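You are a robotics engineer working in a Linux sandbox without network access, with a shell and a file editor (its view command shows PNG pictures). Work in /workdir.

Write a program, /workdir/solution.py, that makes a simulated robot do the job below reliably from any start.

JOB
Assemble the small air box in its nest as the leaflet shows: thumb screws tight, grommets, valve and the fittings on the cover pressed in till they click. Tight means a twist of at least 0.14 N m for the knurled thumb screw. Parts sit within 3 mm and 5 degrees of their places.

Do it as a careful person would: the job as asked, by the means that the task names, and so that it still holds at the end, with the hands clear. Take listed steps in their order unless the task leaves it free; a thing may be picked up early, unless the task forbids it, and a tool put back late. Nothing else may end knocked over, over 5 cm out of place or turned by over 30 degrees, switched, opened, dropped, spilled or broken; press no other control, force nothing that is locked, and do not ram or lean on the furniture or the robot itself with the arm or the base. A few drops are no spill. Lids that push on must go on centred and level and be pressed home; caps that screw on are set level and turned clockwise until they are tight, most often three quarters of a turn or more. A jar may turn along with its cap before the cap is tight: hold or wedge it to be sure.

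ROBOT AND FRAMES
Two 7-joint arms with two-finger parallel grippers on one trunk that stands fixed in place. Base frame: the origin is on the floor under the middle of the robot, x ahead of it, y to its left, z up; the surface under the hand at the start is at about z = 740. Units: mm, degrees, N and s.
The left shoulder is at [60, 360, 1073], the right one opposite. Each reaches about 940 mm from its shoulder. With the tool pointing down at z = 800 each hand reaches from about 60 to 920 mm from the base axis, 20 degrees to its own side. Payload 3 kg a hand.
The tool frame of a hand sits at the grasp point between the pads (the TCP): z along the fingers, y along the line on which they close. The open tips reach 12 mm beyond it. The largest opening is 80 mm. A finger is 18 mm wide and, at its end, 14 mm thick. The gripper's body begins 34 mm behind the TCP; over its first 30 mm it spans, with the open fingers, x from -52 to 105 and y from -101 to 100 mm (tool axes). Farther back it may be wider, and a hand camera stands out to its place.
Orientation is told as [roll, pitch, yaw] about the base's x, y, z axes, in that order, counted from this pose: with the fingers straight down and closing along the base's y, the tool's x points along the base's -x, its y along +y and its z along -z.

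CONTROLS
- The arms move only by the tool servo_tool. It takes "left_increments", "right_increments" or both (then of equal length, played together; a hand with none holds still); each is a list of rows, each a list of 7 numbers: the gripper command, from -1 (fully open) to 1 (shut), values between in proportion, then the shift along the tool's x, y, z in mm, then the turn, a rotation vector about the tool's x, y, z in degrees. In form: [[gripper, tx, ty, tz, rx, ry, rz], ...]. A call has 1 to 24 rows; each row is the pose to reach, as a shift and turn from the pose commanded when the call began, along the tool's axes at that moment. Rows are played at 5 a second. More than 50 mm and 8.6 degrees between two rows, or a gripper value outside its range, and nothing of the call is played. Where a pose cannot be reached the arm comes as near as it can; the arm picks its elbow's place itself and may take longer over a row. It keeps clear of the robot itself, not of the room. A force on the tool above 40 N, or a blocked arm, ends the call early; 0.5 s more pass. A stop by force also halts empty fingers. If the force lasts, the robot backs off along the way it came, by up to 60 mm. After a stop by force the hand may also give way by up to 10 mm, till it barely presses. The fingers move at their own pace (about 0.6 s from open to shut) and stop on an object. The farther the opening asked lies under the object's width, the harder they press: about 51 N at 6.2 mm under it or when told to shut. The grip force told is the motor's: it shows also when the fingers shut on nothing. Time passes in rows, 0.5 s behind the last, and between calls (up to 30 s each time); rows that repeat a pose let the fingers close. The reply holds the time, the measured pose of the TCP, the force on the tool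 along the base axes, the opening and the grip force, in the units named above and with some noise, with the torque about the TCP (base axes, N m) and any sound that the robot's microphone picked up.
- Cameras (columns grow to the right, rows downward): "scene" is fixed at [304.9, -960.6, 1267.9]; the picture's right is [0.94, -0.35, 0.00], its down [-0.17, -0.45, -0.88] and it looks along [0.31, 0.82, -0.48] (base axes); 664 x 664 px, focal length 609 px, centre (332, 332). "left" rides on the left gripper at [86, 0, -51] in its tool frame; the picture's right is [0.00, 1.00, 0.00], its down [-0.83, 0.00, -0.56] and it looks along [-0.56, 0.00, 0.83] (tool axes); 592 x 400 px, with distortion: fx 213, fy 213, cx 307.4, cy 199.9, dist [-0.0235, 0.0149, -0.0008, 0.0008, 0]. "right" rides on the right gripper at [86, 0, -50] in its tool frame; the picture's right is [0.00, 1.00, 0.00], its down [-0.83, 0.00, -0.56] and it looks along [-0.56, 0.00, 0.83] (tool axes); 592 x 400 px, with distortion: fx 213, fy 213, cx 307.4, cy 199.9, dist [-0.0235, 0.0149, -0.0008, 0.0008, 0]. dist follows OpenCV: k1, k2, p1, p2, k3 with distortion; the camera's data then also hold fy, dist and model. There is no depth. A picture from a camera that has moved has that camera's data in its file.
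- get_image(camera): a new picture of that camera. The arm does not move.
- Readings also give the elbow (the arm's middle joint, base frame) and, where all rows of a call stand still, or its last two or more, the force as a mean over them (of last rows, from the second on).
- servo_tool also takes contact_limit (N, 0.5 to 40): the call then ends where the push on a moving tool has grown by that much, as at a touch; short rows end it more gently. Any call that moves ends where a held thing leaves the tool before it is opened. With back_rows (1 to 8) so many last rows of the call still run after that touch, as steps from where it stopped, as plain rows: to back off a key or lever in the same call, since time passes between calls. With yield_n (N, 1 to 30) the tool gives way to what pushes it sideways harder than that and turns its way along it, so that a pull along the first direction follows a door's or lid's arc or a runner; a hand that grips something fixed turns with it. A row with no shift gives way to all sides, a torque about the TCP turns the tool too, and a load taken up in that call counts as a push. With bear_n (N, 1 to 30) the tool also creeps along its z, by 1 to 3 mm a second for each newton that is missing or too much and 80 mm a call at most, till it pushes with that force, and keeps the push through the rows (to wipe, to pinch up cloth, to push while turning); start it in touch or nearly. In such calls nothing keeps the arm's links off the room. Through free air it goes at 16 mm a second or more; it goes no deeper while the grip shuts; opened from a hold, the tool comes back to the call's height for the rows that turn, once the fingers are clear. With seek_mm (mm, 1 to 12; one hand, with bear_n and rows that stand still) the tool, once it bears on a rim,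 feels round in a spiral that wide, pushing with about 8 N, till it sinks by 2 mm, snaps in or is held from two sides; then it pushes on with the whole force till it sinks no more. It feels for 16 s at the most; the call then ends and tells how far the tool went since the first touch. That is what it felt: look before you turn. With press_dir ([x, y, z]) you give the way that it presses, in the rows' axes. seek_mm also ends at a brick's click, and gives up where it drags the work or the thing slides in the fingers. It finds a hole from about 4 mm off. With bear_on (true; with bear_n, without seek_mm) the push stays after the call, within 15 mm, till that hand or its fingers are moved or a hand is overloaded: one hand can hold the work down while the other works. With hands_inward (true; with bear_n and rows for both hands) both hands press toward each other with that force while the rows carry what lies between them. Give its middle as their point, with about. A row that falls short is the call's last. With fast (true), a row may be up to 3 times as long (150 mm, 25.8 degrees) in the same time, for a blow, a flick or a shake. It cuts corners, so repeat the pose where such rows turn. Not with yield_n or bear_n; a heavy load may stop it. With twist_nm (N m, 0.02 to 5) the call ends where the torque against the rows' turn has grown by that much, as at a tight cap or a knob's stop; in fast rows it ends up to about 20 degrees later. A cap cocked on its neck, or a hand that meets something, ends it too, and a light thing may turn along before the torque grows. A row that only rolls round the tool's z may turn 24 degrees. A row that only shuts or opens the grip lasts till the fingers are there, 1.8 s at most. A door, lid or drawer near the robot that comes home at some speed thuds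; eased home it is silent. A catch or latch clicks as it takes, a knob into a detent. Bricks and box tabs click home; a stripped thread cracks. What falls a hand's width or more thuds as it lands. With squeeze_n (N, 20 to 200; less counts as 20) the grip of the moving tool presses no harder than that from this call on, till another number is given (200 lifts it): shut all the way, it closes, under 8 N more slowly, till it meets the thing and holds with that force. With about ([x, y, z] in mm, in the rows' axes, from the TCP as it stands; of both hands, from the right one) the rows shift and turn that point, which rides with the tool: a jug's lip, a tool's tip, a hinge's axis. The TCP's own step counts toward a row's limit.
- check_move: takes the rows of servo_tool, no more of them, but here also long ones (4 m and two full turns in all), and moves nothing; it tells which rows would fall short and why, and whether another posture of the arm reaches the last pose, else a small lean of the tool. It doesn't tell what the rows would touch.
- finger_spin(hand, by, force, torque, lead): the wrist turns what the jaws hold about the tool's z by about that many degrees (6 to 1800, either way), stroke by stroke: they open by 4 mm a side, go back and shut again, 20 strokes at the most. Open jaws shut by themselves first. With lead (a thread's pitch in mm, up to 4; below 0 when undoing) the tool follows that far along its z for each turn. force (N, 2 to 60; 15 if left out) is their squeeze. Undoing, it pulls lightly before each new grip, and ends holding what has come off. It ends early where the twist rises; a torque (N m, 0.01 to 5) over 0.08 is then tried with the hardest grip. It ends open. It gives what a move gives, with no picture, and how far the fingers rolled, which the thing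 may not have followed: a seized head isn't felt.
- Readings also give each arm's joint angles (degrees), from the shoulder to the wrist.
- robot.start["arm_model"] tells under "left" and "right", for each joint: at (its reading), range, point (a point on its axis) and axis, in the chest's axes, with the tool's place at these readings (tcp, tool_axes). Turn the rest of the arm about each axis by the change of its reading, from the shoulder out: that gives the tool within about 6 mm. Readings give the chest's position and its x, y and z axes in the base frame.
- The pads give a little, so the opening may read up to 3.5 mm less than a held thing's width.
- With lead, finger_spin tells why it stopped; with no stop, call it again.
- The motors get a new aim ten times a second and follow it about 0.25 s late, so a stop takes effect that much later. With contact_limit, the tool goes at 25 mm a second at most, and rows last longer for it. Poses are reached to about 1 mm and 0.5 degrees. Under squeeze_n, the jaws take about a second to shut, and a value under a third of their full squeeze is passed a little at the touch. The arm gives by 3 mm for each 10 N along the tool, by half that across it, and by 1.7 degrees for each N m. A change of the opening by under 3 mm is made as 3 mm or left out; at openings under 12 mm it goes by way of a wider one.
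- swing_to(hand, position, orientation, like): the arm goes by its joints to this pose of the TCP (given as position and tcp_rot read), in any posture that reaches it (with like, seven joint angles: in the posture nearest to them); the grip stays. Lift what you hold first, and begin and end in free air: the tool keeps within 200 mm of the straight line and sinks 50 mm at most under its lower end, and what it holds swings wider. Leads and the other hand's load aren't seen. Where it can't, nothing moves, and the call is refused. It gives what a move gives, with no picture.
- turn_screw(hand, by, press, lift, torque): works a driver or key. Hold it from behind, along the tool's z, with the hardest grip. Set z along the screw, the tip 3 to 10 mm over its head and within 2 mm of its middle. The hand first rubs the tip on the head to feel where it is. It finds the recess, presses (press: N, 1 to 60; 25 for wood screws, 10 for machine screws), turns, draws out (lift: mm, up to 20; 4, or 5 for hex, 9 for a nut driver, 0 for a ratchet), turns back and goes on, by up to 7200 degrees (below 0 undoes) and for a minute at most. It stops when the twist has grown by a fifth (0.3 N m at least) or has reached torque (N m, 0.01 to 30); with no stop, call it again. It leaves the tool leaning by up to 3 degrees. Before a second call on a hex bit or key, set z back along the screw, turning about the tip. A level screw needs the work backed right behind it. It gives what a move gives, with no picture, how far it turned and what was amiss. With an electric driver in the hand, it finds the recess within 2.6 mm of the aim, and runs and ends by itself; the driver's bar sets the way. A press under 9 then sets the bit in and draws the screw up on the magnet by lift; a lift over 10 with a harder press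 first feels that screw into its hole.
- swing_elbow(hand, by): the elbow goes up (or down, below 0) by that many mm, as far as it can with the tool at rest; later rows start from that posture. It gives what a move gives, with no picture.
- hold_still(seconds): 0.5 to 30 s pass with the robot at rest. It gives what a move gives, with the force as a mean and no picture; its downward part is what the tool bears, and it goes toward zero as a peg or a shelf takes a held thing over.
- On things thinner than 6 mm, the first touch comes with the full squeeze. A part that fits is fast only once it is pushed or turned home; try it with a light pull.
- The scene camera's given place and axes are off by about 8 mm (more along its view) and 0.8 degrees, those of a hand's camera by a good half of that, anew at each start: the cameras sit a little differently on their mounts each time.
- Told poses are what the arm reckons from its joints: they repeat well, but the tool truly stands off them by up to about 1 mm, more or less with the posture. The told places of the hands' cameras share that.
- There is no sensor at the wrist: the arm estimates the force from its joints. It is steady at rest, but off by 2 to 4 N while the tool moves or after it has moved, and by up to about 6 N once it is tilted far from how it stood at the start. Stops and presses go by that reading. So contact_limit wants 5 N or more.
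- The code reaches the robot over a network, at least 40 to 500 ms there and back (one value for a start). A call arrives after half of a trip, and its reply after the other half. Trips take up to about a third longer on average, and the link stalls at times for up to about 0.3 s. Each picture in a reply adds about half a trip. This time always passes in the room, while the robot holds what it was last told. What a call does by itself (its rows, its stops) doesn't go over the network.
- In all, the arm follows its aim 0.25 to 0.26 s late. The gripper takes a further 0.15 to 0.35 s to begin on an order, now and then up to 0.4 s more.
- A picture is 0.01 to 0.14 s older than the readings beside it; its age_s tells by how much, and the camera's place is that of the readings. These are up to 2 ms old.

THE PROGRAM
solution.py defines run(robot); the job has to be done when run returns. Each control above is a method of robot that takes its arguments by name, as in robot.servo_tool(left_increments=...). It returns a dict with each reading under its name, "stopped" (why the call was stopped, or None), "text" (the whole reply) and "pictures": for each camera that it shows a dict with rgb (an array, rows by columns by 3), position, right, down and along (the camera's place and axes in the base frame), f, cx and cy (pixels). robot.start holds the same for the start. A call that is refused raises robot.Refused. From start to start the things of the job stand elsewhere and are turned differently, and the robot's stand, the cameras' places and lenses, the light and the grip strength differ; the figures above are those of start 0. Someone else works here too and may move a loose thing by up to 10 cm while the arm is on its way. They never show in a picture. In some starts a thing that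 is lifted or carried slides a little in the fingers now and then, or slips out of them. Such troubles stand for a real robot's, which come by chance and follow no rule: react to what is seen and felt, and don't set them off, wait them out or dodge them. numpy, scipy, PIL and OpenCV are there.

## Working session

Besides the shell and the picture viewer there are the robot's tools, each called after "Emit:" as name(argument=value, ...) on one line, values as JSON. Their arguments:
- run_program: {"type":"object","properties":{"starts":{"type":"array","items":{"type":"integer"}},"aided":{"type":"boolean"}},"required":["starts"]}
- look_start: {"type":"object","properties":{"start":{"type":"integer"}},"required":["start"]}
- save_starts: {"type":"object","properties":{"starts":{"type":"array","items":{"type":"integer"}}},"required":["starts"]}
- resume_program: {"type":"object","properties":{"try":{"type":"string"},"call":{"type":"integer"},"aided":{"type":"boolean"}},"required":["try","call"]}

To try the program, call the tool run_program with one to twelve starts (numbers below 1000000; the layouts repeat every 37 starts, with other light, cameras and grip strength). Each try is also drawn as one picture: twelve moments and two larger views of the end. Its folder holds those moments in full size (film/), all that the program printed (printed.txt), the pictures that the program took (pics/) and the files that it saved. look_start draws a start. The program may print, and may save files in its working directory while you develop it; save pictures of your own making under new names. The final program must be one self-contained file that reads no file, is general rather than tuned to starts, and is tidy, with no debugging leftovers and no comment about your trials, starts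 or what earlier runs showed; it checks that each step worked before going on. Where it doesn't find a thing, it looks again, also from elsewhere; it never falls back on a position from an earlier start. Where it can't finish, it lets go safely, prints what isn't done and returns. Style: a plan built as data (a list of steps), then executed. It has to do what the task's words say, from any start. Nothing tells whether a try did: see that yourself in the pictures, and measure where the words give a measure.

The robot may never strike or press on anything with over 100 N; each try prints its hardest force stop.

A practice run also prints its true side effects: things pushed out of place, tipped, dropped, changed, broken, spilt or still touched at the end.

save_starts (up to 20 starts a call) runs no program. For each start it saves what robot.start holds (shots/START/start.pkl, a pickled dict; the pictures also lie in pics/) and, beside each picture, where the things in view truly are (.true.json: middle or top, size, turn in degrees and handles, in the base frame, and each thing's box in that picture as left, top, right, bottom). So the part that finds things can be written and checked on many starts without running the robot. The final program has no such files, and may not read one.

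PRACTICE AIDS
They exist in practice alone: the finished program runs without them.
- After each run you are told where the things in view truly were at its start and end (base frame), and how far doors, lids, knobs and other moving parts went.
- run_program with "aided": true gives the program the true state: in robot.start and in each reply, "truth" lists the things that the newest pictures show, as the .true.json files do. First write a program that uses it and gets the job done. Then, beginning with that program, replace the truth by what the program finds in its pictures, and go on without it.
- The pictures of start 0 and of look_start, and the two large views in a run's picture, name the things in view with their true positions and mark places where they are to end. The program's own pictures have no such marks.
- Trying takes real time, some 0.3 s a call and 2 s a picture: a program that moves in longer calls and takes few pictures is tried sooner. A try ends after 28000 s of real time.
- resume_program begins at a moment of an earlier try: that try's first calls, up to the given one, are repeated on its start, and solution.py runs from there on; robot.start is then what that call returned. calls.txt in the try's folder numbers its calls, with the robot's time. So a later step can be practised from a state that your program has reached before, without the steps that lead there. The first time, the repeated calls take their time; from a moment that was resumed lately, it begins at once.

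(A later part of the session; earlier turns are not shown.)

```bash
cd /workdir; for d in runs/084_*; do echo "== $d"; cut -c1-250 $d/out.txt; grep -a "stopped:" $d/log.txt | cut -c1-200; done
```

```text
== runs/084_start600030
helper left [   13.4     1.  -1290.  -1713.4] d0y0
best (np.float64(17.165756401399996), 18, 0)
begin 2 [[637.0, -120.0, 824.0]] [766, 766] 1317s
0 low e0.8 t0.8 REL[? ? 0]  grip[? 41 26]<stoppedinrow1(righthand):theheldthingleftthetool;> lift[? 74 6] move[? ? 2]pop,thud z826.0 [[637.0, -120.0, 824.0]] [751, 766]
1 shallow e0.7 t1.9 REL[? ? 4]  grip[? ? 0] lift[? ? 0] move[? ? 0] z832.0 [[637.0, -120.0, 824.0]] [751, 766]
2 hold e0.5 t1.6 REL[? ? 0]  touch[? ? 0]<stoppedinrow5(lefthand):theforceonthetoolchanged> F[-5.9  5.2 21.3] grip[? ? 0] lift[? ? 0] move[? ? 0] z831.0 off[? ? 0] [[637.0, -121.0, 824.0]] [751, 766]
3 base e0.9 t1.8 REL[? ? 0]  grip[? ? 0]<stoppedinrow1(righthand):theheldthingleftthetool;> lift[? ? 12] move[? ? 0] z830.0 [[637.0, -121.0, 824.0]] [751, 766]
4 fast e0.1 t0.7 REL[? ? 0]  grip[? ? 0] lift[? ? 0] move[? ? 0] z831.0 [[637.0, -120.0, 824.0]] [751, 766]
5 held e0.9 t1.7 REL[? ? 0]  grip[? ? 0]<stoppedinrow1(righthand):theheldthingleftthetool;> lift[? ? 1] move[? ? 0] z829.0 down[? ? 10] [[637.0, -120.0, 824.0]] [751, 766]
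6 base e0.7 t0.2 REL[? ? 0]  grip[? ? 1] lift[? ? 0] move[? ? 0] z831.0 [[637.0, -120.0, 824.0]] [751, 766]
7 hold e0.7 t1.4 REL[? ? 0]  touch[? ? 0]<stoppedinrow3(lefthand):theforceonthetoolchanged> F[-5.9  8.1 20.6] grip[? ? 0] lift[? ? 0] move[? ? 0] z831.0 off[? ? 0] [[637.0, -121.0, 824.0]] [751, 766]
end 1750s
[194 302s]      stopped: stopped in row 3 (right hand): the force on the tool passed its limit at 40 N (the readings are from after the stop); the commanded pose is now the measured one
[239 378s]      stopped: stopped in row 3 (right hand): the force on the tool passed its limit at 40 N (the readings are from after the stop); the commanded pose is now the measured one
[608 922s]      stopped: stopped in row 1 (right hand): the held thing left the tool; the commanded pose is now the measured one
[843 1302s]      stopped: stopped in row 1 (left hand): the held thing left the tool; the commanded pose is now the measured one
[879 1357s]      stopped: stopped in row 1 (right hand): the held thing left the tool; the commanded pose is now the measured one
[918 1406s]      stopped: stopped in row 1 (right hand): the held thing left the tool; the commanded pose is now the measured one
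[940 1434s]      stopped: stopped in row 1 (right hand): the held thing left the tool; the commanded pose is now the measured one
== runs/084_start600031
helper left [ 18.5   7.   -5.7 -48.2] d0y15
best (np.float64(17.56289687757562), 19, 0)
begin 2 [[637.0, -19.0, 824.0]] [766, 766] 1267s
0 base e1.2 t1.2 REL[? 0 0]  grip[? 0 0] lift[? 3 20] move[? 0 0] z831.0 [[637.0, -21.0, 824.0]] [766, 766]
1 fast e0.7 t0.2 REL[? 0 0]  grip[? 0 0] lift[? 1 1] move[? 0 0] z831.0 [[637.0, -20.0, 824.0]] [766, 766]
2 shallow e0.7 t1.0 REL[? 0 0]  grip[? 0 0] lift[? 5 45] move[? 0 0] z832.0 [[637.0, -20.0, 824.0]] [766, 766]
3 hold e1.2 t2.0 REL[? 0 0]  touch[? 0 0]<stoppedinrow5(lefthand):theforceonthetoolchanged> F[-9.8  6.8 19.8] grip[? 0 0] lift[? 0 0] move[? 0 0] z831.0 off[? 0 0] [[637.0, -21.0, 824.0]] [766, 766]
4 low e0.3 t1.7 REL[? 0 2]  grip[? 0 0]<stoppedinrow1(righthand):theheldthingleftthetool;> lift[? 42 16] move[? 23 24] z827.0 [[637.0, -21.0, 824.0]] [766, 766]
5 held e0.4 t0.7 REL[? 0 0]  grip[? 0 0] lift[? 0 0] move[? 0 0] z829.0 down[? 0 0] [[637.0, -20.0, 824.0]] [766, 766]
6 low e0.1 t1.3 REL[? 0 0]  grip[? 0 0]<stoppedinrow1(righthand):theheldthingleftthetool;> lift[? 0 3] move[? 0 0] z827.0 [[637.0, -20.0, 824.0]] [766, 766]
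7 hold e0.6 t1.4 REL[? 0 0]  touch[? 9 6]<stoppedinrow4(lefthand):theforceonthetoolchanged><stoppedinrow3(lefthand):theforceonthetoolpassedi> F[-3.2  0.7  4.7] grip[? 0 0]<stoppedinrow1(righthand):theheldthingleftthetool;> lift[? 0 0] move[? 0 0] z82
8 base e1.1 t1.7 REL[? 0 0]  grip[? 0 0] lift[? 0 0] move[? 0 0] z824.0 [[637.0, -20.0, 824.0]] [766, 766]
9 shallow e0.3 t0.9 REL[? 0 0]  grip[? 0 0] lift[? 0 0] move[? 2 42]<stoppedinrow2(righthand):theheldthingleftthetool;> z824.0 [[637.0, -20.0, 824.0]] [766, 766]
10 fast e0.8 t1.6 REL[? 0 0]  grip[? 0 0]<stoppedinrow1(righthand):theheldthingleftthetool;> lift[? 0 ?] move[? 31 4] z824.0 [[637.0, -20.0, 824.0]] [766, 766]
11 held e0.3 t1.6 REL[? 0 0]  grip[? 0 0] lift[? 0 0] move[? ? ?] z828.0 down[? ? 0] [[637.0, -20.0, 824.0]] [766, 766]
12 base e0.8 t1.4 REL[? 3 0]  grip[? ? 0] lift[? ? 0] move[? ? ?] z827.0 [[637.0, -19.0, 824.0]] [766, 766]
end 1755s
[161 274s]      stopped: stopped in row 1 (right hand): the held thing left the tool; the commanded pose is now the measured one
[182 304s]      stopped: stopped in row 6 (right hand): the force on the tool passed its limit at 40 N (the readings are from after the stop); the commanded pose is now the measured one
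[203 343s]      stopped: stopped in row 1 (left hand): the held thing left the tool; the commanded pose is now the measured one
[206 348s]      stopped: stopped in row 1 (left hand): the held thing left the tool; the commanded pose is now the measured one
[260 438s]      stopped: stopped in row 3 (right hand): the force on the tool passed its limit at 40 N (the readings are from after the stop); the commanded pose is now the measured one
[327 553s]      stopped: stopped in row 1 (left hand): the held thing left the tool; the commanded pose is now the measured one
[427 733s]      stopped: stopped in row 1 (right hand): the held thing left the tool; the commanded pose is now the measured one
[474 826s]      stopped: stopped in row 24 (right hand): the held thing left the tool; the commanded pose is now the measured one
[513 910s]      stopped: stopped in row 1 (right hand): the held thing left the tool; the commanded pose is now the measured one
[546 974s]      stopped: stopped in row 1 (left hand): the held thing left the tool; the commanded pose is now the measured one
[678 1194s]      stopped: stopped in row 4 (right hand): the held thing left the tool; the commanded pose is now the measured one
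[764 1330s]      stopped: stopped in row 1 (left hand): the held thing left the tool; the commanded pose is now the measured one
[842 1443s]      stopped: stopped in row 1 (right hand): the held thing left the tool; the commanded pose is now the measured one
[867 1478s]      stopped: stopped in row 1 (right hand): the held thing left the tool; the commanded pose is now the measured one
[879 1494s]      stopped: stopped in row 3 (left hand): the force on the tool passed its limit at 48 N (the readings are from after the stop); the commanded pose is now the measured one
[881 1496s]      stopped: stopped in row 1 (right hand): the held thing left the tool; the commanded pose is now the measured one
[908 1534s]      stopped: stopped in row 2 (right hand): the held thing left the tool; the commanded pose is now the measured one
[915 1543s]      stopped: stopped in row 1 (right hand): the held thing left the tool; the commanded pose is now the measured one
== runs/084_start600064
helper left [   21.1     9.1    -3.4 -4556.8] d0y15
best (np.float64(17.917239407380603), 19, 0)
begin 2 [[687.0, -20.0, 824.0]] [766, 766] 941s
0 low e0.2 t1.6 REL[? 0 0]  grip[? 0 0]<stoppedinrow1(righthand):theheldthingleftthetool;> lift[? 64 0] move[? 0 0] z828.0 [[687.0, -20.0, 824.0]] [766, 766]
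1 held e1.1 t0.9 REL[? 0 ?]  grip[? 0 0] lift[? 136 116] move[? 11 ?]pop z830.0 down[? 57 ?] [[687.0, -19.0, 824.0]] [751, 766]
2 fast e1.0 t0.1 REL[? 77 ?]  grip[? 0 ?] lift[? 58 ?] move[? 0 ?] z831.0 [[687.0, -21.0, 824.0]] [751, 766]
3 shallow e0.7 t1.1 REL[? 0 ?]  grip[? 0 ?] lift[? 0 ?] move[? 0 ?] z833.0 [[687.0, -20.0, 824.0]] [751, 766]
4 hold e0.6 t1.7 REL[? 0 ?]  touch[? 0 ?]<stoppedinrow5(lefthand):theforceonthetoolchanged> F[-7.4  4.8 21.5] grip[? 0 ?] lift[? 0 ?] move[? 0 ?] z831.0 off[? 0 ?] [[687.0, -21.0, 824.0]] [751, 766]
5 base e0.8 t2.0 REL[? 34 ?]<stoppedinrow1(lefthand):theforceonthetoolpassedi>  grip[? 0 ?] lift[? 0 ?] move[? 0 ?] z831.0 [[687.0, -21.0, 824.0]] [751, 766]
6 held !! the right arm stopped: stopped in row 2 (left hand): the force on the tool passed its limit at 91 N (the readings are from after the stop); the commanded pose is now the measured one
7 hold e0.2 t1.7 REL[? 52 ?]  touch[? 18 ?]<stoppedinrow2(lefthand):theforceonthetoolpassedi><stoppedinrow3(lefthand):theforceonthetoolchanged> F[-4.8  3.6 22. ] grip[? 1 ?]<stoppedinrow1(righthand):theheldthingleftthetool;> lift[? 0 ?] move[? 0 ?] z
8 fast e0.8 t0.7 REL[? 0 ?]  grip[? 2 ?]<stoppedinrow1(lefthand):theforceonthetoolpassedi> lift[? 0 ?] move[? 0 ?] z832.0 [[687.0, -21.0, 824.0]] [751, 766]
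9 low e0.7 t1.5 REL[? 0 ?]  grip[? 0 ?]<stoppedinrow1(righthand):theheldthingleftthetool;> lift[? 0 ?] move[? 0 ?] z826.0 [[687.0, -21.0, 824.0]] [751, 766]
10 shallow e0.3 t0.3 REL[? 0 ?]  grip[? 0 ?] lift[? 1 ?] move[? 0 ?] z832.0 [[687.0, -21.0, 824.0]] [751, 766]
11 base e0.7 t1.7 REL[? ? ?]  grip[? 36 ?] lift[? 0 ?] move[? ? ?] z832.0 [[690.0, -22.0, 822.0]] [751, 776]
end 1495s
[150 242s]      stopped: stopped in row 1 (left hand): the held thing left the tool; the commanded pose is now the measured one
[203 331s]      stopped: stopped in row 1 (left hand): the held thing left the tool; the commanded pose is now the measured one
[205 333s]      stopped: stopped in row 1 (left hand): the held thing left the tool; the commanded pose is now the measured one
[579 915s]      stopped: stopped in row 1 (left hand): the held thing left the tool; the commanded pose is now the measured one
[617 969s]      stopped: stopped in row 1 (right hand): the held thing left the tool; the commanded pose is now the measured one
[689 1055s]      stopped: stopped in row 1 (left hand): the force on the tool passed its limit at 52 N (the readings are from after the stop); the commanded pose is now the measured one
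[691 1058s]      stopped: stopped in row 2 (left hand): the force on the tool passed its limit at 91 N (the readings are from after the stop); the commanded pose is now the measured one
[697 1064s]      stopped: stopped in row 1 (right hand): the held thing left the tool; the commanded pose is now the measured one
[710 1079s]      stopped: stopped in row 1 (left hand): the force on the tool passed its limit at 40 N (the readings are from after the stop); the commanded pose is now the measured one
[722 1094s]      stopped: stopped in row 1 (right hand): the held thing left the tool; the commanded pose is now the measured one
== runs/084_start600065
helper left [   15.8     3.9    -9.1 -2138.2] d0y0
best (np.float64(16.957320159802723), 18, 0)
begin 2 [[637.0, -70.0, 824.0]] [766, 766] 1231s
0 held e0.7 t0.2 REL[? 0 0]  grip[? 0 0]<stoppedinrow1(righthand):theheldthingleftthetool;> lift[? 141 55] move[? 0 0] z829.0 down[? 4 16] [[637.0, -69.0, 824.0]] [766, 766]
1 hold e1.1 t0.4 REL[? 1 1]  touch[? 41 12]<stoppedinrow4(lefthand):theforceonthetoolchanged><stoppedinrow5(righthand):thearmwasblocked;thecomm> F[ 1.8  2.3 -1.4] grip[? 35 11] lift[? 0 0]<stoppedinrow5(lefthand):thearmwasblocked(armnear> move[? ? ?]
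2 fast e0.4 t0.8 REL[? 1 0]  grip[? 0 0]<stoppedinrow1(righthand):theheldthingleftthetool;> lift[? 1 0] move[? 0 0] z831.0 [[637.0, -70.0, 824.0]] [766, 766]
3 shallow e0.6 t0.6 REL[? 1 0]  grip[? 0 0] lift[? 0 0] move[? 0 0] z832.0 [[637.0, -70.0, 824.0]] [766, 766]
4 base e0.4 t1.7 REL[? 1 1]  grip[? 0 0]<stoppedinrow1(righthand):theheldthingleftthetool;> lift[? 17 2] move[? 0 0] z831.0 [[637.0, -70.0, 824.0]] [766, 766]
5 low e0.9 t1.5 REL[? 0 0]  grip[? 0 0] lift[? 12 0] move[? 9 11] z827.0 [[637.0, -71.0, 824.0]] [766, 766]
6 fast e0.7 t1.4 REL[? 1 0]  grip[? 0 0]<stoppedinrow1(righthand):theheldthingleftthetool;> lift[? 0 10] move[? 0 0] z831.0 [[637.0, -70.0, 824.0]] [766, 766]
7 low e0.8 t1.3 REL[? 11 0]  grip[? 1 0]<stoppedinrow1(righthand):theheldthingleftthetool;> lift[? 1 2] move[? 0 0] z827.0 [[637.0, -70.0, 824.0]] [766, 766]
8 held e0.1 t1.5 REL[? 0 0]  grip[? 0 0]<stoppedinrow1(righthand):theheldthingleftthetool;> lift[? 19 4] move[? 0 0] z830.0 down[? 0 1] [[637.0, -71.0, 824.0]] [766, 766]
9 hold e0.3 t0.9 REL[? 0 0]  touch[? 0 0]<stoppedinrow6(lefthand):theforceonthetoolchanged> F[-4.5  7.5 22.1] grip[? 0 2]<stoppedinrow1(lefthand):theforceonthetoolpassedi> lift[? 1 5] move[? 0 0] z831.0 off[? 0 0] [[637.0, -69.0, 824.0]] [766, 766]
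10 shallow e0.3 t0.5 REL[? 0 0]  grip[? 0 1]<stoppedinrow1(righthand):theheldthingleftthetool;> lift[? 0 1] move[? 0 0] z832.0 [[637.0, -70.0, 824.0]] [766, 766]
11 base e0.3 t0.4 REL[? 0 0]  grip[? 0 0] lift[? 0 0] move[? 0 0] z831.0 [[637.0, -69.0, 824.0]] [766, 766]
12 shallow e0.5 t2.0 REL[? 0 0]  grip[? 0 0] lift[? 0 2] move[? 0 0] z833.0 [[637.0, -70.0, 824.0]] [766, 766]
13 low e0.4 t0.5 REL[? 0 0]  grip[? 0 0]<stoppedinrow1(righthand):theheldthingleftthetool;> lift[? 0 0] move[? 0 0] z826.0 [[637.0, -70.0, 824.0]] [766, 766]
14 held e0.4 t1.6 REL[? 0 0]  grip[? 0 0] lift[? 0 1] move[? 0 0] z830.0 down[? 0 1] [[637.0, -69.0, 824.0]] [766, 766]
15 hold e0.1 t0.5 REL[? 0 0]  touch[? 0 0]<stoppedinrow11(lefthand):theforceonthetoolchanged> F[-4.5 11.2 17.9] grip[? 0 0]<stoppedinrow1(righthand):theheldthingleftthetool;> lift[? 0 0] move[? 0 0] z831.0 off[? 0 0] [[638.0, -70.0, 824.0]] [766, 766
16 fast e0.0 t0.9 REL[? 0 0]  grip[? 0 0]<stoppedinrow1(righthand):theheldthingleftthetool;> lift[? 0 0] move[? 0 0] z831.0 [[637.0, -70.0, 824.0]] [766, 766]
17 base e0.4 t0.6 REL[? 0 0]  grip[? 0 0] lift[? 1 0] move[? 0 0] z831.0 [[637.0, -70.0, 824.0]] [766, 766]
18 base e0.6 t0.4 REL[? 1 5]  grip[? 0 0]<stoppedinrow1(righthand):theheldthingleftthetool;> lift[? 8 0] move[? 0 0] z830.0 [[637.0, -71.0, 824.0]] [766, 766]
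19 low e1.2 t1.2 REL[? 19 5]  grip[? 0 0]<stoppedinrow1(righthand):theheldthingleftthetool;> lift[? 3 1] move[? 0 0] z826.0 [[637.0, -71.0, 824.0]] [766, 766]
20 hold e1.1 t1.4 REL[? 0 0]  touch[? 0 1]<stoppedinrow7(lefthand):theforceonthetoolchanged> F[-4.4  7.4 19.8] grip[? 0 0] lift[? 0 0] move[? 0 0] z831.0 off[? 0 0] [[637.0, -71.0, 824.0]] [766, 766]
end 1811s
[236 389s]      stopped: stopped in row 1 (left hand): the held thing left the tool; the commanded pose is now the measured one
[385 625s]      stopped: stopped in row 1 (right hand): the held thing left the tool; the commanded pose is now the measured one
[519 843s]      stopped: stopped in row 4 (left hand): the held thing left the tool; the commanded pose is now the measured one
[557 895s]      stopped: stopped in row 4 (left hand): the held thing left the tool; the commanded pose is now the measured one
[639 1021s]      stopped: stopped in row 4 (right hand): the held thing left the tool; the commanded pose is now the measured one
[741 1166s]      stopped: stopped in row 1 (left hand): the held thing left the tool; the commanded pose is now the measured one
[785 1229s]      stopped: stopped in row 1 (right hand): the held thing left the tool; the commanded pose is now the measured one
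[798 1246s]      stopped: stopped in row 5 (right hand): the arm was blocked; the commanded pose is now the measured one
< truncated lines 119-179 >
... is now the measured one
[731 1221s]      stopped: stopped in row 1 (right hand): the held thing left the tool; the commanded pose is now the measured one
[753 1250s]      stopped: stopped in row 3 (left hand): the force on the tool passed its limit at 54 N (the readings are from after the stop); the commanded pose is now the measured one
[757 1255s]      stopped: stopped in row 1 (right hand): the held thing left the tool; the commanded pose is now the measured one
[763 1263s]      stopped: stopped in row 1 (left hand): the force on the tool passed its limit at 142 N (the readings are from after the stop); the commanded pose is now the measured one
[769 1271s]      stopped: stopped in row 1 (right hand): the held thing left the tool; the commanded pose is now the measured one
== runs/084_start600138
helper left [   21.1     9.1    -3.4 -4534.5] d0y0
best (np.float64(17.434173567565892), 18, 0)
begin 3 [[687.0, -20.0, 824.0]] [766, 766, 766] 1033s
0 base e1.2 t1.6 REL[0 0 0]  grip[0 1 0]<stoppedinrow1(righthand):theheldthingleftthetool;> lift[1 0 0] move[0 0 0] z831.0 [[687.0, -20.0, 824.0]] [766, 766, 766]
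1 hold e0.7 t1.3 REL[0 0 0]  touch[0 0 0]<stoppedinrow4(lefthand):theforceonthetoolchanged> F[-4.6  3.4 20.7] grip[0 0 0] lift[0 0 0] move[0 0 0] z831.0 off[0 0 0] [[687.0, -21.0, 824.0]] [766, 766, 766]
2 fast e0.2 t1.5 REL[150 3 104]  grip[0 0 0] lift[0 0 0] move[0 0 0] z831.0 [[687.0, -21.0, 824.0]] [766, 766, 766]
3 shallow e0.6 t1.6 REL[0 0 0]  grip[0 0 0] lift[0 0 0] move[0 0 0] z832.0 [[687.0, -21.0, 824.0]] [766, 766, 766]
4 low !! the right arm stopped: stopped in row 2 (left hand): the force on the tool passed its limit at 40 N (the readings are from after the stop); the commanded pose is now the measured one
5 held e0.5 t0.7 REL[0 0 0]  grip[7 10 1]<stoppedinrow2(lefthand):theforceonthetoolpassedi> lift[0 1 7] move[0 0 0] z830.0 down[0 0 0] [[687.0, -21.0, 824.0]] [766, 766, 766]
6 shallow e0.2 t0.4 REL[60 2 0]  grip[0 0 0]<stoppedinrow1(righthand):theheldthingleftthetool;> lift[144 3 9] move[79 7 6] z832.0 [[687.0, -21.0, 824.0]] [766, 766, 766]
7 base e0.4 t0.8 REL[0 0 0]  grip[0 1 0]<stoppedinrow1(righthand):theheldthingleftthetool;> lift[0 1 1] move[0 0 0] z831.0 [[687.0, -20.0, 824.0]] [766, 766, 766]
8 low e1.1 t0.4 REL[0 0 0]  grip[0 0 1] lift[0 0 1] move[1 4 0] z826.0 [[687.0, -20.0, 824.0]] [766, 766, 766]
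9 fast e0.3 t1.0 REL[0 0 0]  grip[0 0 0] lift[0 2 0] move[0 0 0] z831.0 [[687.0, -19.0, 824.0]] [766, 766, 766]
10 hold e0.6 t1.7 REL[0 1 0]  touch[0 0 0]<stoppedinrow4(lefthand):theforceonthetoolchanged> F[-7.4  5.3 22.8] grip[0 1 0]<stoppedinrow1(righthand):theheldthingleftthetool;> lift[0 0 0] move[0 0 0] z831.0 off[0 0 0] [[687.0, -21.0, 824.0]] [766, 766,
11 held !! the right arm stopped: stopped in row 2 (left hand): the force on the tool passed its limit at 129 N (the readings are from after the stop); the commanded pose is now the measured one
12 fast e0.2 t0.6 REL[0 0 0]  grip[72 26 49]<stoppedinrow2(lefthand):theforceonthetoolpassedi> lift[0 0 0] move[0 0 0] z831.0 [[687.0, -21.0, 824.0]] [766, 766, 766]
13 base e0.1 t0.1 REL[0 0 0]  grip[0 0 0] lift[0 0 0] move[0 0 0] z831.0 [[687.0, -21.0, 824.0]] [766, 766, 766]
14 shallow e0.1 t1.2 REL[0 0 0]  grip[0 0 0] lift[0 0 0] move[0 0 0] z832.0 [[687.0, -21.0, 824.0]] [766, 766, 766]
15 held e0.7 t0.3 REL[0 0 0]  grip[0 0 0] lift[0 0 1] move[0 0 0] z829.0 down[0 0 0] [[687.0, -20.0, 824.0]] [766, 766, 766]
end 1743s
[113 205s]      stopped: stopped in row 1 (left hand): the held thing left the tool; the commanded pose is now the measured one
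[114 206s]      stopped: stopped in row 1 (left hand): the held thing left the tool; the commanded pose is now the measured one
[159 283s]      stopped: stopped in row 1 (left hand): the held thing left the tool; the commanded pose is now the measured one
[597 1050s]      stopped: stopped in row 1 (right hand): the held thing left the tool; the commanded pose is now the measured one
[644 1112s]      stopped: stopped in row 1 (right hand): the held thing left the tool; the commanded pose is now the measured one
[650 1121s]      stopped: stopped in row 2 (left hand): the force on the tool passed its limit at 40 N (the readings are from after the stop); the commanded pose is now the measured one
[667 1144s]      stopped: stopped in row 1 (right hand): the held thing left the tool; the commanded pose is now the measured one
[679 1159s]      stopped: stopped in row 1 (right hand): the held thing left the tool; the commanded pose is now the measured one
[715 1208s]      stopped: stopped in row 1 (right hand): the held thing left the tool; the commanded pose is now the measured one
[730 1229s]      stopped: stopped in row 2 (left hand): the force on the tool passed its limit at 129 N (the readings are from after the stop); the commanded pose is now the measured one
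== runs/084_start600139
helper left [   15.8     3.9    -9.1 -2009. ] d0y15
best (np.float64(17.27093284991501), 19, 0)
begin 3 [[636.0, -70.0, 824.0]] [766, 766, 766] 1411s
0 low e0.4 t1.7 REL[? 0 0]  grip[0 0 0]<stoppedinrow1(righthand):theheldthingleftthetool;> lift[? 20 165]pop move[? 0 0] z827.0 [[637.0, -70.0, 824.0]] [752, 766, 766]
1 held e1.0 t1.3 REL[? 0 0]  grip[? 0 0]<stoppedinrow1(righthand):theheldthingleftthetool;> lift[? 27 0] move[? 0 0] z830.0 down[? 22 72]pop [[637.0, -69.0, 824.0]] [752, 767, 766]
2 fast e0.1 t0.0 REL[? 18 3]  grip[? 0 0] lift[? 0 0] move[? 0 0] z831.0 [[637.0, -70.0, 824.0]] [752, 767, 766]
3 hold e0.7 t1.8 REL[? 0 0]  touch[? 0 0]<stoppedinrow5(lefthand):theforceonthetoolchanged> F[-3.   5.8 21.4] grip[? 0 0]<stoppedinrow1(righthand):theheldthingleftthetool;> lift[? 0 0] move[? 0 0] z831.0 off[? 0 0] [[637.0, -71.0, 824.0]] [752, 767, 
4 shallow !! the right arm stopped: stopped in row 2 (left hand): the force on the tool passed its limit at 142 N (the readings are from after the stop); the commanded pose is now the measured one
5 base e0.3 t1.4 REL[? 0 0]  grip[? 84 50]<stoppedinrow2(lefthand):theforceonthetoolpassedi> lift[? 8 3] move[? 0 0] z831.0 [[637.0, -70.0, 824.0]] [752, 767, 766]
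6 fast e0.8 t0.7 REL[? 2 3]  grip[? 18 1]<stoppedinrow1(righthand):theheldthingleftthetool;><stoppedinrow1(lefthand):theforceonthetoolpassedi> lift[? 0 2] move[? 0 0] z831.0 [[637.0, -71.0, 824.0]] [752, 767, 766]
end 1769s
[154 303s]      stopped: stopped in row 12 (left hand): the force on the tool passed its limit at 42 N (the readings are from after the stop); the commanded pose is now the measured one
[732 1402s]      stopped: stopped in row 1 (left hand): the held thing left the tool; the commanded pose is now the measured one
[772 1475s]      stopped: stopped in row 1 (right hand): the held thing left the tool; the commanded pose is now the measured one
[781 1489s]      stopped: stopped in row 1 (right hand): the held thing left the tool; the commanded pose is now the measured one
[808 1532s]      stopped: stopped in row 1 (right hand): the held thing left the tool; the commanded pose is now the measured one
[827 1563s]      stopped: stopped in row 2 (left hand): the force on the tool passed its limit at 142 N (the readings are from after the stop); the commanded pose is now the measured one
[843 1587s]      stopped: stopped in row 1 (right hand): the held thing left the tool; the commanded pose is now the measured one
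[844 1588s]      stopped: stopped in row 1 (left hand): the force on the tool passed its limit at 40 N (the readings are from after the stop); the commanded pose is now the measured one
== runs/084_start600175
helper left [   21.1     9.1    -3.4 -4562.3] d0y0
best (np.float64(17.62204848393386), 18, 0)
begin 2 [[687.0, -20.0, 824.0]] [766, 766] 1172s
0 base e0.8 t1.3 REL[? 0 ?]  grip[? 0 0] lift[? 160 ?]pop move[? 1 ?] z831.0 [[687.0, -20.0, 824.0]] [749, 766]
1 fast e0.2 t0.5 REL[? 42 ?]pop  grip[? 1 ?]<stoppedinrow1(righthand):theheldthingleftthetool;> lift[? 47 ?] move[? 0 ?] z831.0 [[687.0, -20.0, 824.0]] [749, 766]
2 hold e0.7 t1.4 REL[? 0 ?]  touch[? 0 ?]<stoppedinrow6(lefthand):theforceonthetoolchanged> F[-7.9  3.5 21.8] grip[? 6 ?]<stoppedinrow1(lefthand):theforceonthetoolpassedi> lift[? 0 ?] move[? 0 ?] z831.0 off[? 0 ?] [[687.0, -20.0, 824.0]] [749, 766]
3 shallow e0.0 t0.7 REL[? 0 ?]  grip[? 0 ?] lift[? 14 ?] move[? 0 ?] z832.0 [[687.0, -20.0, 824.0]] [749, 766]
4 low e0.7 t1.0 REL[? 0 ?]  grip[? 0 ?] lift[? 3 ?] move[? 0 ?] z826.0 [[687.0, -20.0, 824.0]] [749, 766]
5 held e0.2 t1.3 REL[? 0 ?]  grip[? 0 ?]<stoppedinrow1(righthand):theheldthingleftthetool;> lift[? 6 ?] move[? 0 ?] z830.0 down[? 0 ?] [[687.0, -20.0, 824.0]] [749, 766]
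6 fast e1.1 t1.1 REL[? 22 ?]  grip[? 0 ?] lift[? 2 ?] move[? 0 ?] z831.0 [[687.0, -20.0, 824.0]] [749, 766]
7 low e0.8 t1.1 REL[? 1 ?]  grip[? 0 ?] lift[? 1 ?] move[? 0 ?] z827.0 [[687.0, -20.0, 824.0]] [749, 766]
8 base e0.1 t1.8 REL[? 0 ?]  grip[? 0 ?] lift[? 3 ?] move[? 0 ?] z832.0 [[687.0, -20.0, 824.0]] [749, 766]
9 held e0.9 t0.7 REL[? 0 ?]  grip[? 0 ?]<stoppedinrow1(righthand):theheldthingleftthetool;> lift[? 1 ?] move[? 0 ?] z830.0 down[? 0 ?] [[687.0, -20.0, 824.0]] [749, 766]
10 shallow e0.7 t1.7 REL[? 0 ?]  grip[? 0 ?] lift[? 0 ?] move[? 0 ?] z832.0 [[687.0, -20.0, 824.0]] [749, 766]
11 hold e1.0 t1.2 REL[? 0 ?]<stoppedinrow1(lefthand):theforceonthetoolpassedi>  touch[? 0 ?]<stoppedinrow5(lefthand):theforceonthetoolchanged> F[-8.6  4.3 21.3] grip[? 0 ?]<stoppedinrow1(righthand):theheldthingleftthetool;> lift[? 0 ?] move[? 0 ?] z8
12 held e1.1 t1.3 REL[? 18 ?]  grip[? 0 ?]<stoppedinrow1(righthand):theheldthingleftthetool;> lift[? 6 ?] move[? 0 ?] z830.0 down[? 5 ?] [[687.0, -20.0, 824.0]] [749, 766]
13 shallow e0.7 t1.4 REL[? 0 ?]  grip[? 0 ?] lift[? 1 ?] move[? 0 ?] z833.0 [[687.0, -20.0, 824.0]] [749, 766]
14 low e0.5 t0.6 REL[? 0 ?]  grip[? 0 ?]<stoppedinrow1(righthand):theheldthingleftthetool;> lift[? 0 ?] move[? 0 ?] z825.0 [[687.0, -20.0, 824.0]] [749, 766]
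15 base e0.3 t1.3 REL[? 20 ?]  grip[? 0 ?] lift[? 1 ?] move[? 0 ?] z831.0 [[687.0, -20.0, 824.0]] [749, 766]
16 fast e0.4 t0.2 REL[? 0 ?]  grip[? 0 ?] lift[? 4 ?] move[? 0 ?] z831.0 [[687.0, -20.0, 824.0]] [749, 766]
17 hold e0.2 t1.0 REL[? 0 ?]  touch[? 0 ?]<stoppedinrow6(lefthand):theforceonthetoolchanged> F[-8.1  3.9 21.1] grip[? 0 ?]<stoppedinrow1(righthand):theheldthingleftthetool;> lift[? 0 ?] move[? 0 ?] z831.0 off[? 0 ?] [[687.0, -21.0, 824.0]] [749, 766]
18 shallow e0.6 t0.6 REL[? 16 ?]<stoppedinrow1(lefthand):theforceonthetoolpassedi>  grip[? 1 ?]<stoppedinrow1(righthand):theheldthingleftthetool;> lift[? 2 ?] move[? 0 ?] z832.0 [[687.0, -21.0, 824.0]] [749, 766]
19 base e1.0 t1.5 REL[? 0 ?]  grip[? 0 ?] lift[? 0 ?] move[? 0 ?] z831.0 [[687.0, -20.0, 824.0]] [749, 766]
20 hold e1.1 t0.0 REL[? 0 ?]  touch[? 0 ?]<stoppedinrow3(lefthand):theforceonthetoolchanged> F[-10.7   4.9  20.8] grip[? 0 ?]<stoppedinrow1(righthand):theheldthingleftthetool;> lift[? 0 ?] move[? 0 ?] z831.0 off[? 0 ?] [[687.0, -21.0, 825.0]] [749, 7
21 fast e0.5 t1.3 REL[? 0 ?]  grip[? 0 ?]<stoppedinrow1(righthand):theheldthingleftthetool;> lift[? 0 ?] move[? 0 ?] z832.0 [[687.0, -21.0, 824.0]] [749, 766]
22 held e1.0 t0.1 REL[? 0 ?]  grip[? 0 ?] lift[? 0 ?] move[? 0 ?] z829.0 down[? 0 ?] [[687.0, -21.0, 824.0]] [749, 766]
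23 low e0.6 t1.9 REL[? 1 ?]  grip[? 0 ?]<stoppedinrow1(righthand):theheldthingleftthetool;> lift[? 0 ?] move[? 0 ?] z826.0 [[687.0, -21.0, 824.0]] [749, 766]
end 1752s
[117 189s]      stopped: stopped in row 1 (left hand): the held thing left the tool; the commanded pose is now the measured one
[120 194s]      stopped: stopped in row 1 (left hand): the held thing left the tool; the commanded pose is now the measured one
[188 292s]      stopped: stopped in row 1 (left hand): the held thing left the tool; the commanded pose is now the measured one
[190 293s]      stopped: stopped in row 1 (left hand): the held thing left the tool; the commanded pose is now the measured one
[214 326s]      stopped: stopped in row 1 (left hand): the held thing left the tool; the commanded pose is now the measured one
[217 330s]      stopped: stopped in row 1 (left hand): the held thing left the tool; the commanded pose is now the measured one
[245 370s]      stopped: stopped in row 1 (left hand): the held thing left the tool; the commanded pose is now the measured one
[311 465s]      stopped: stopped in row 1 (left hand): the held thing left the tool; the commanded pose is now the measured one
[340 506s]      stopped: stopped in row 1 (left hand): the held thing left the tool; the commanded pose is now the measured one
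[346 513s]      stopped: stopped in row 1 (left hand): the held thing left the tool; the commanded pose is now the measured one
[365 540s]      stopped: stopped in row 1 (left hand): the held thing left the tool; the commanded pose is now the measured one
[728 1092s]      stopped: stopped in row 1 (left hand): the held thing left the tool; the commanded pose is now the measured one
[776 1160s]      stopped: stopped in row 1 (right hand): the held thing left the tool; the commanded pose is now the measured one
[787 1174s]      stopped: stopped in row 1 (left hand): the force on the tool passed its limit at 54 N (the readings are from after the stop); the commanded pose is now the measured one
[824 1216s]      stopped: stopped in row 1 (right hand): the held thing left the tool; the commanded pose is now the measured one
[867 1268s]      stopped: stopped in row 1 (right hand): the held thing left the tool; the commanded pose is now the measured one
[894 1302s]      stopped: stopped in row 1 (right hand): the held thing left the tool; the commanded pose is now the measured one
[901 1310s]      stopped: stopped in row 1 (left hand): the force on the tool passed its limit at 40 N (the readings are from after the stop); the commanded pose is now the measured one
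[907 1316s]      stopped: stopped in row 1 (right hand): the held thing left the tool; the commanded pose is now the measured one
[932 1346s]      stopped: stopped in row 1 (right hand): the held thing left the tool; the commanded pose is now the measured one
[970 1390s]      stopped: stopped in row 1 (right hand): the held thing left the tool; the commanded pose is now the measured one
[981 1404s]      stopped: stopped in row 1 (right hand): the held thing left the tool; the commanded pose is now the measured one
[988 1413s]      stopped: stopped in row 1 (left hand): the force on the tool passed its limit at 63 N (the readings are from after the stop); the commanded pose is now the measured one
[1006 1434s]      stopped: stopped in row 1 (right hand): the held thing left the tool; the commanded pose is now the measured one
[1019 1448s]      stopped: stopped in row 1 (right hand): the held thing left the tool; the commanded pose is now the measured one
[1044 1480s]      stopped: stopped in row 1 (right hand): the held thing left the tool; the commanded pose is now the measured one
```

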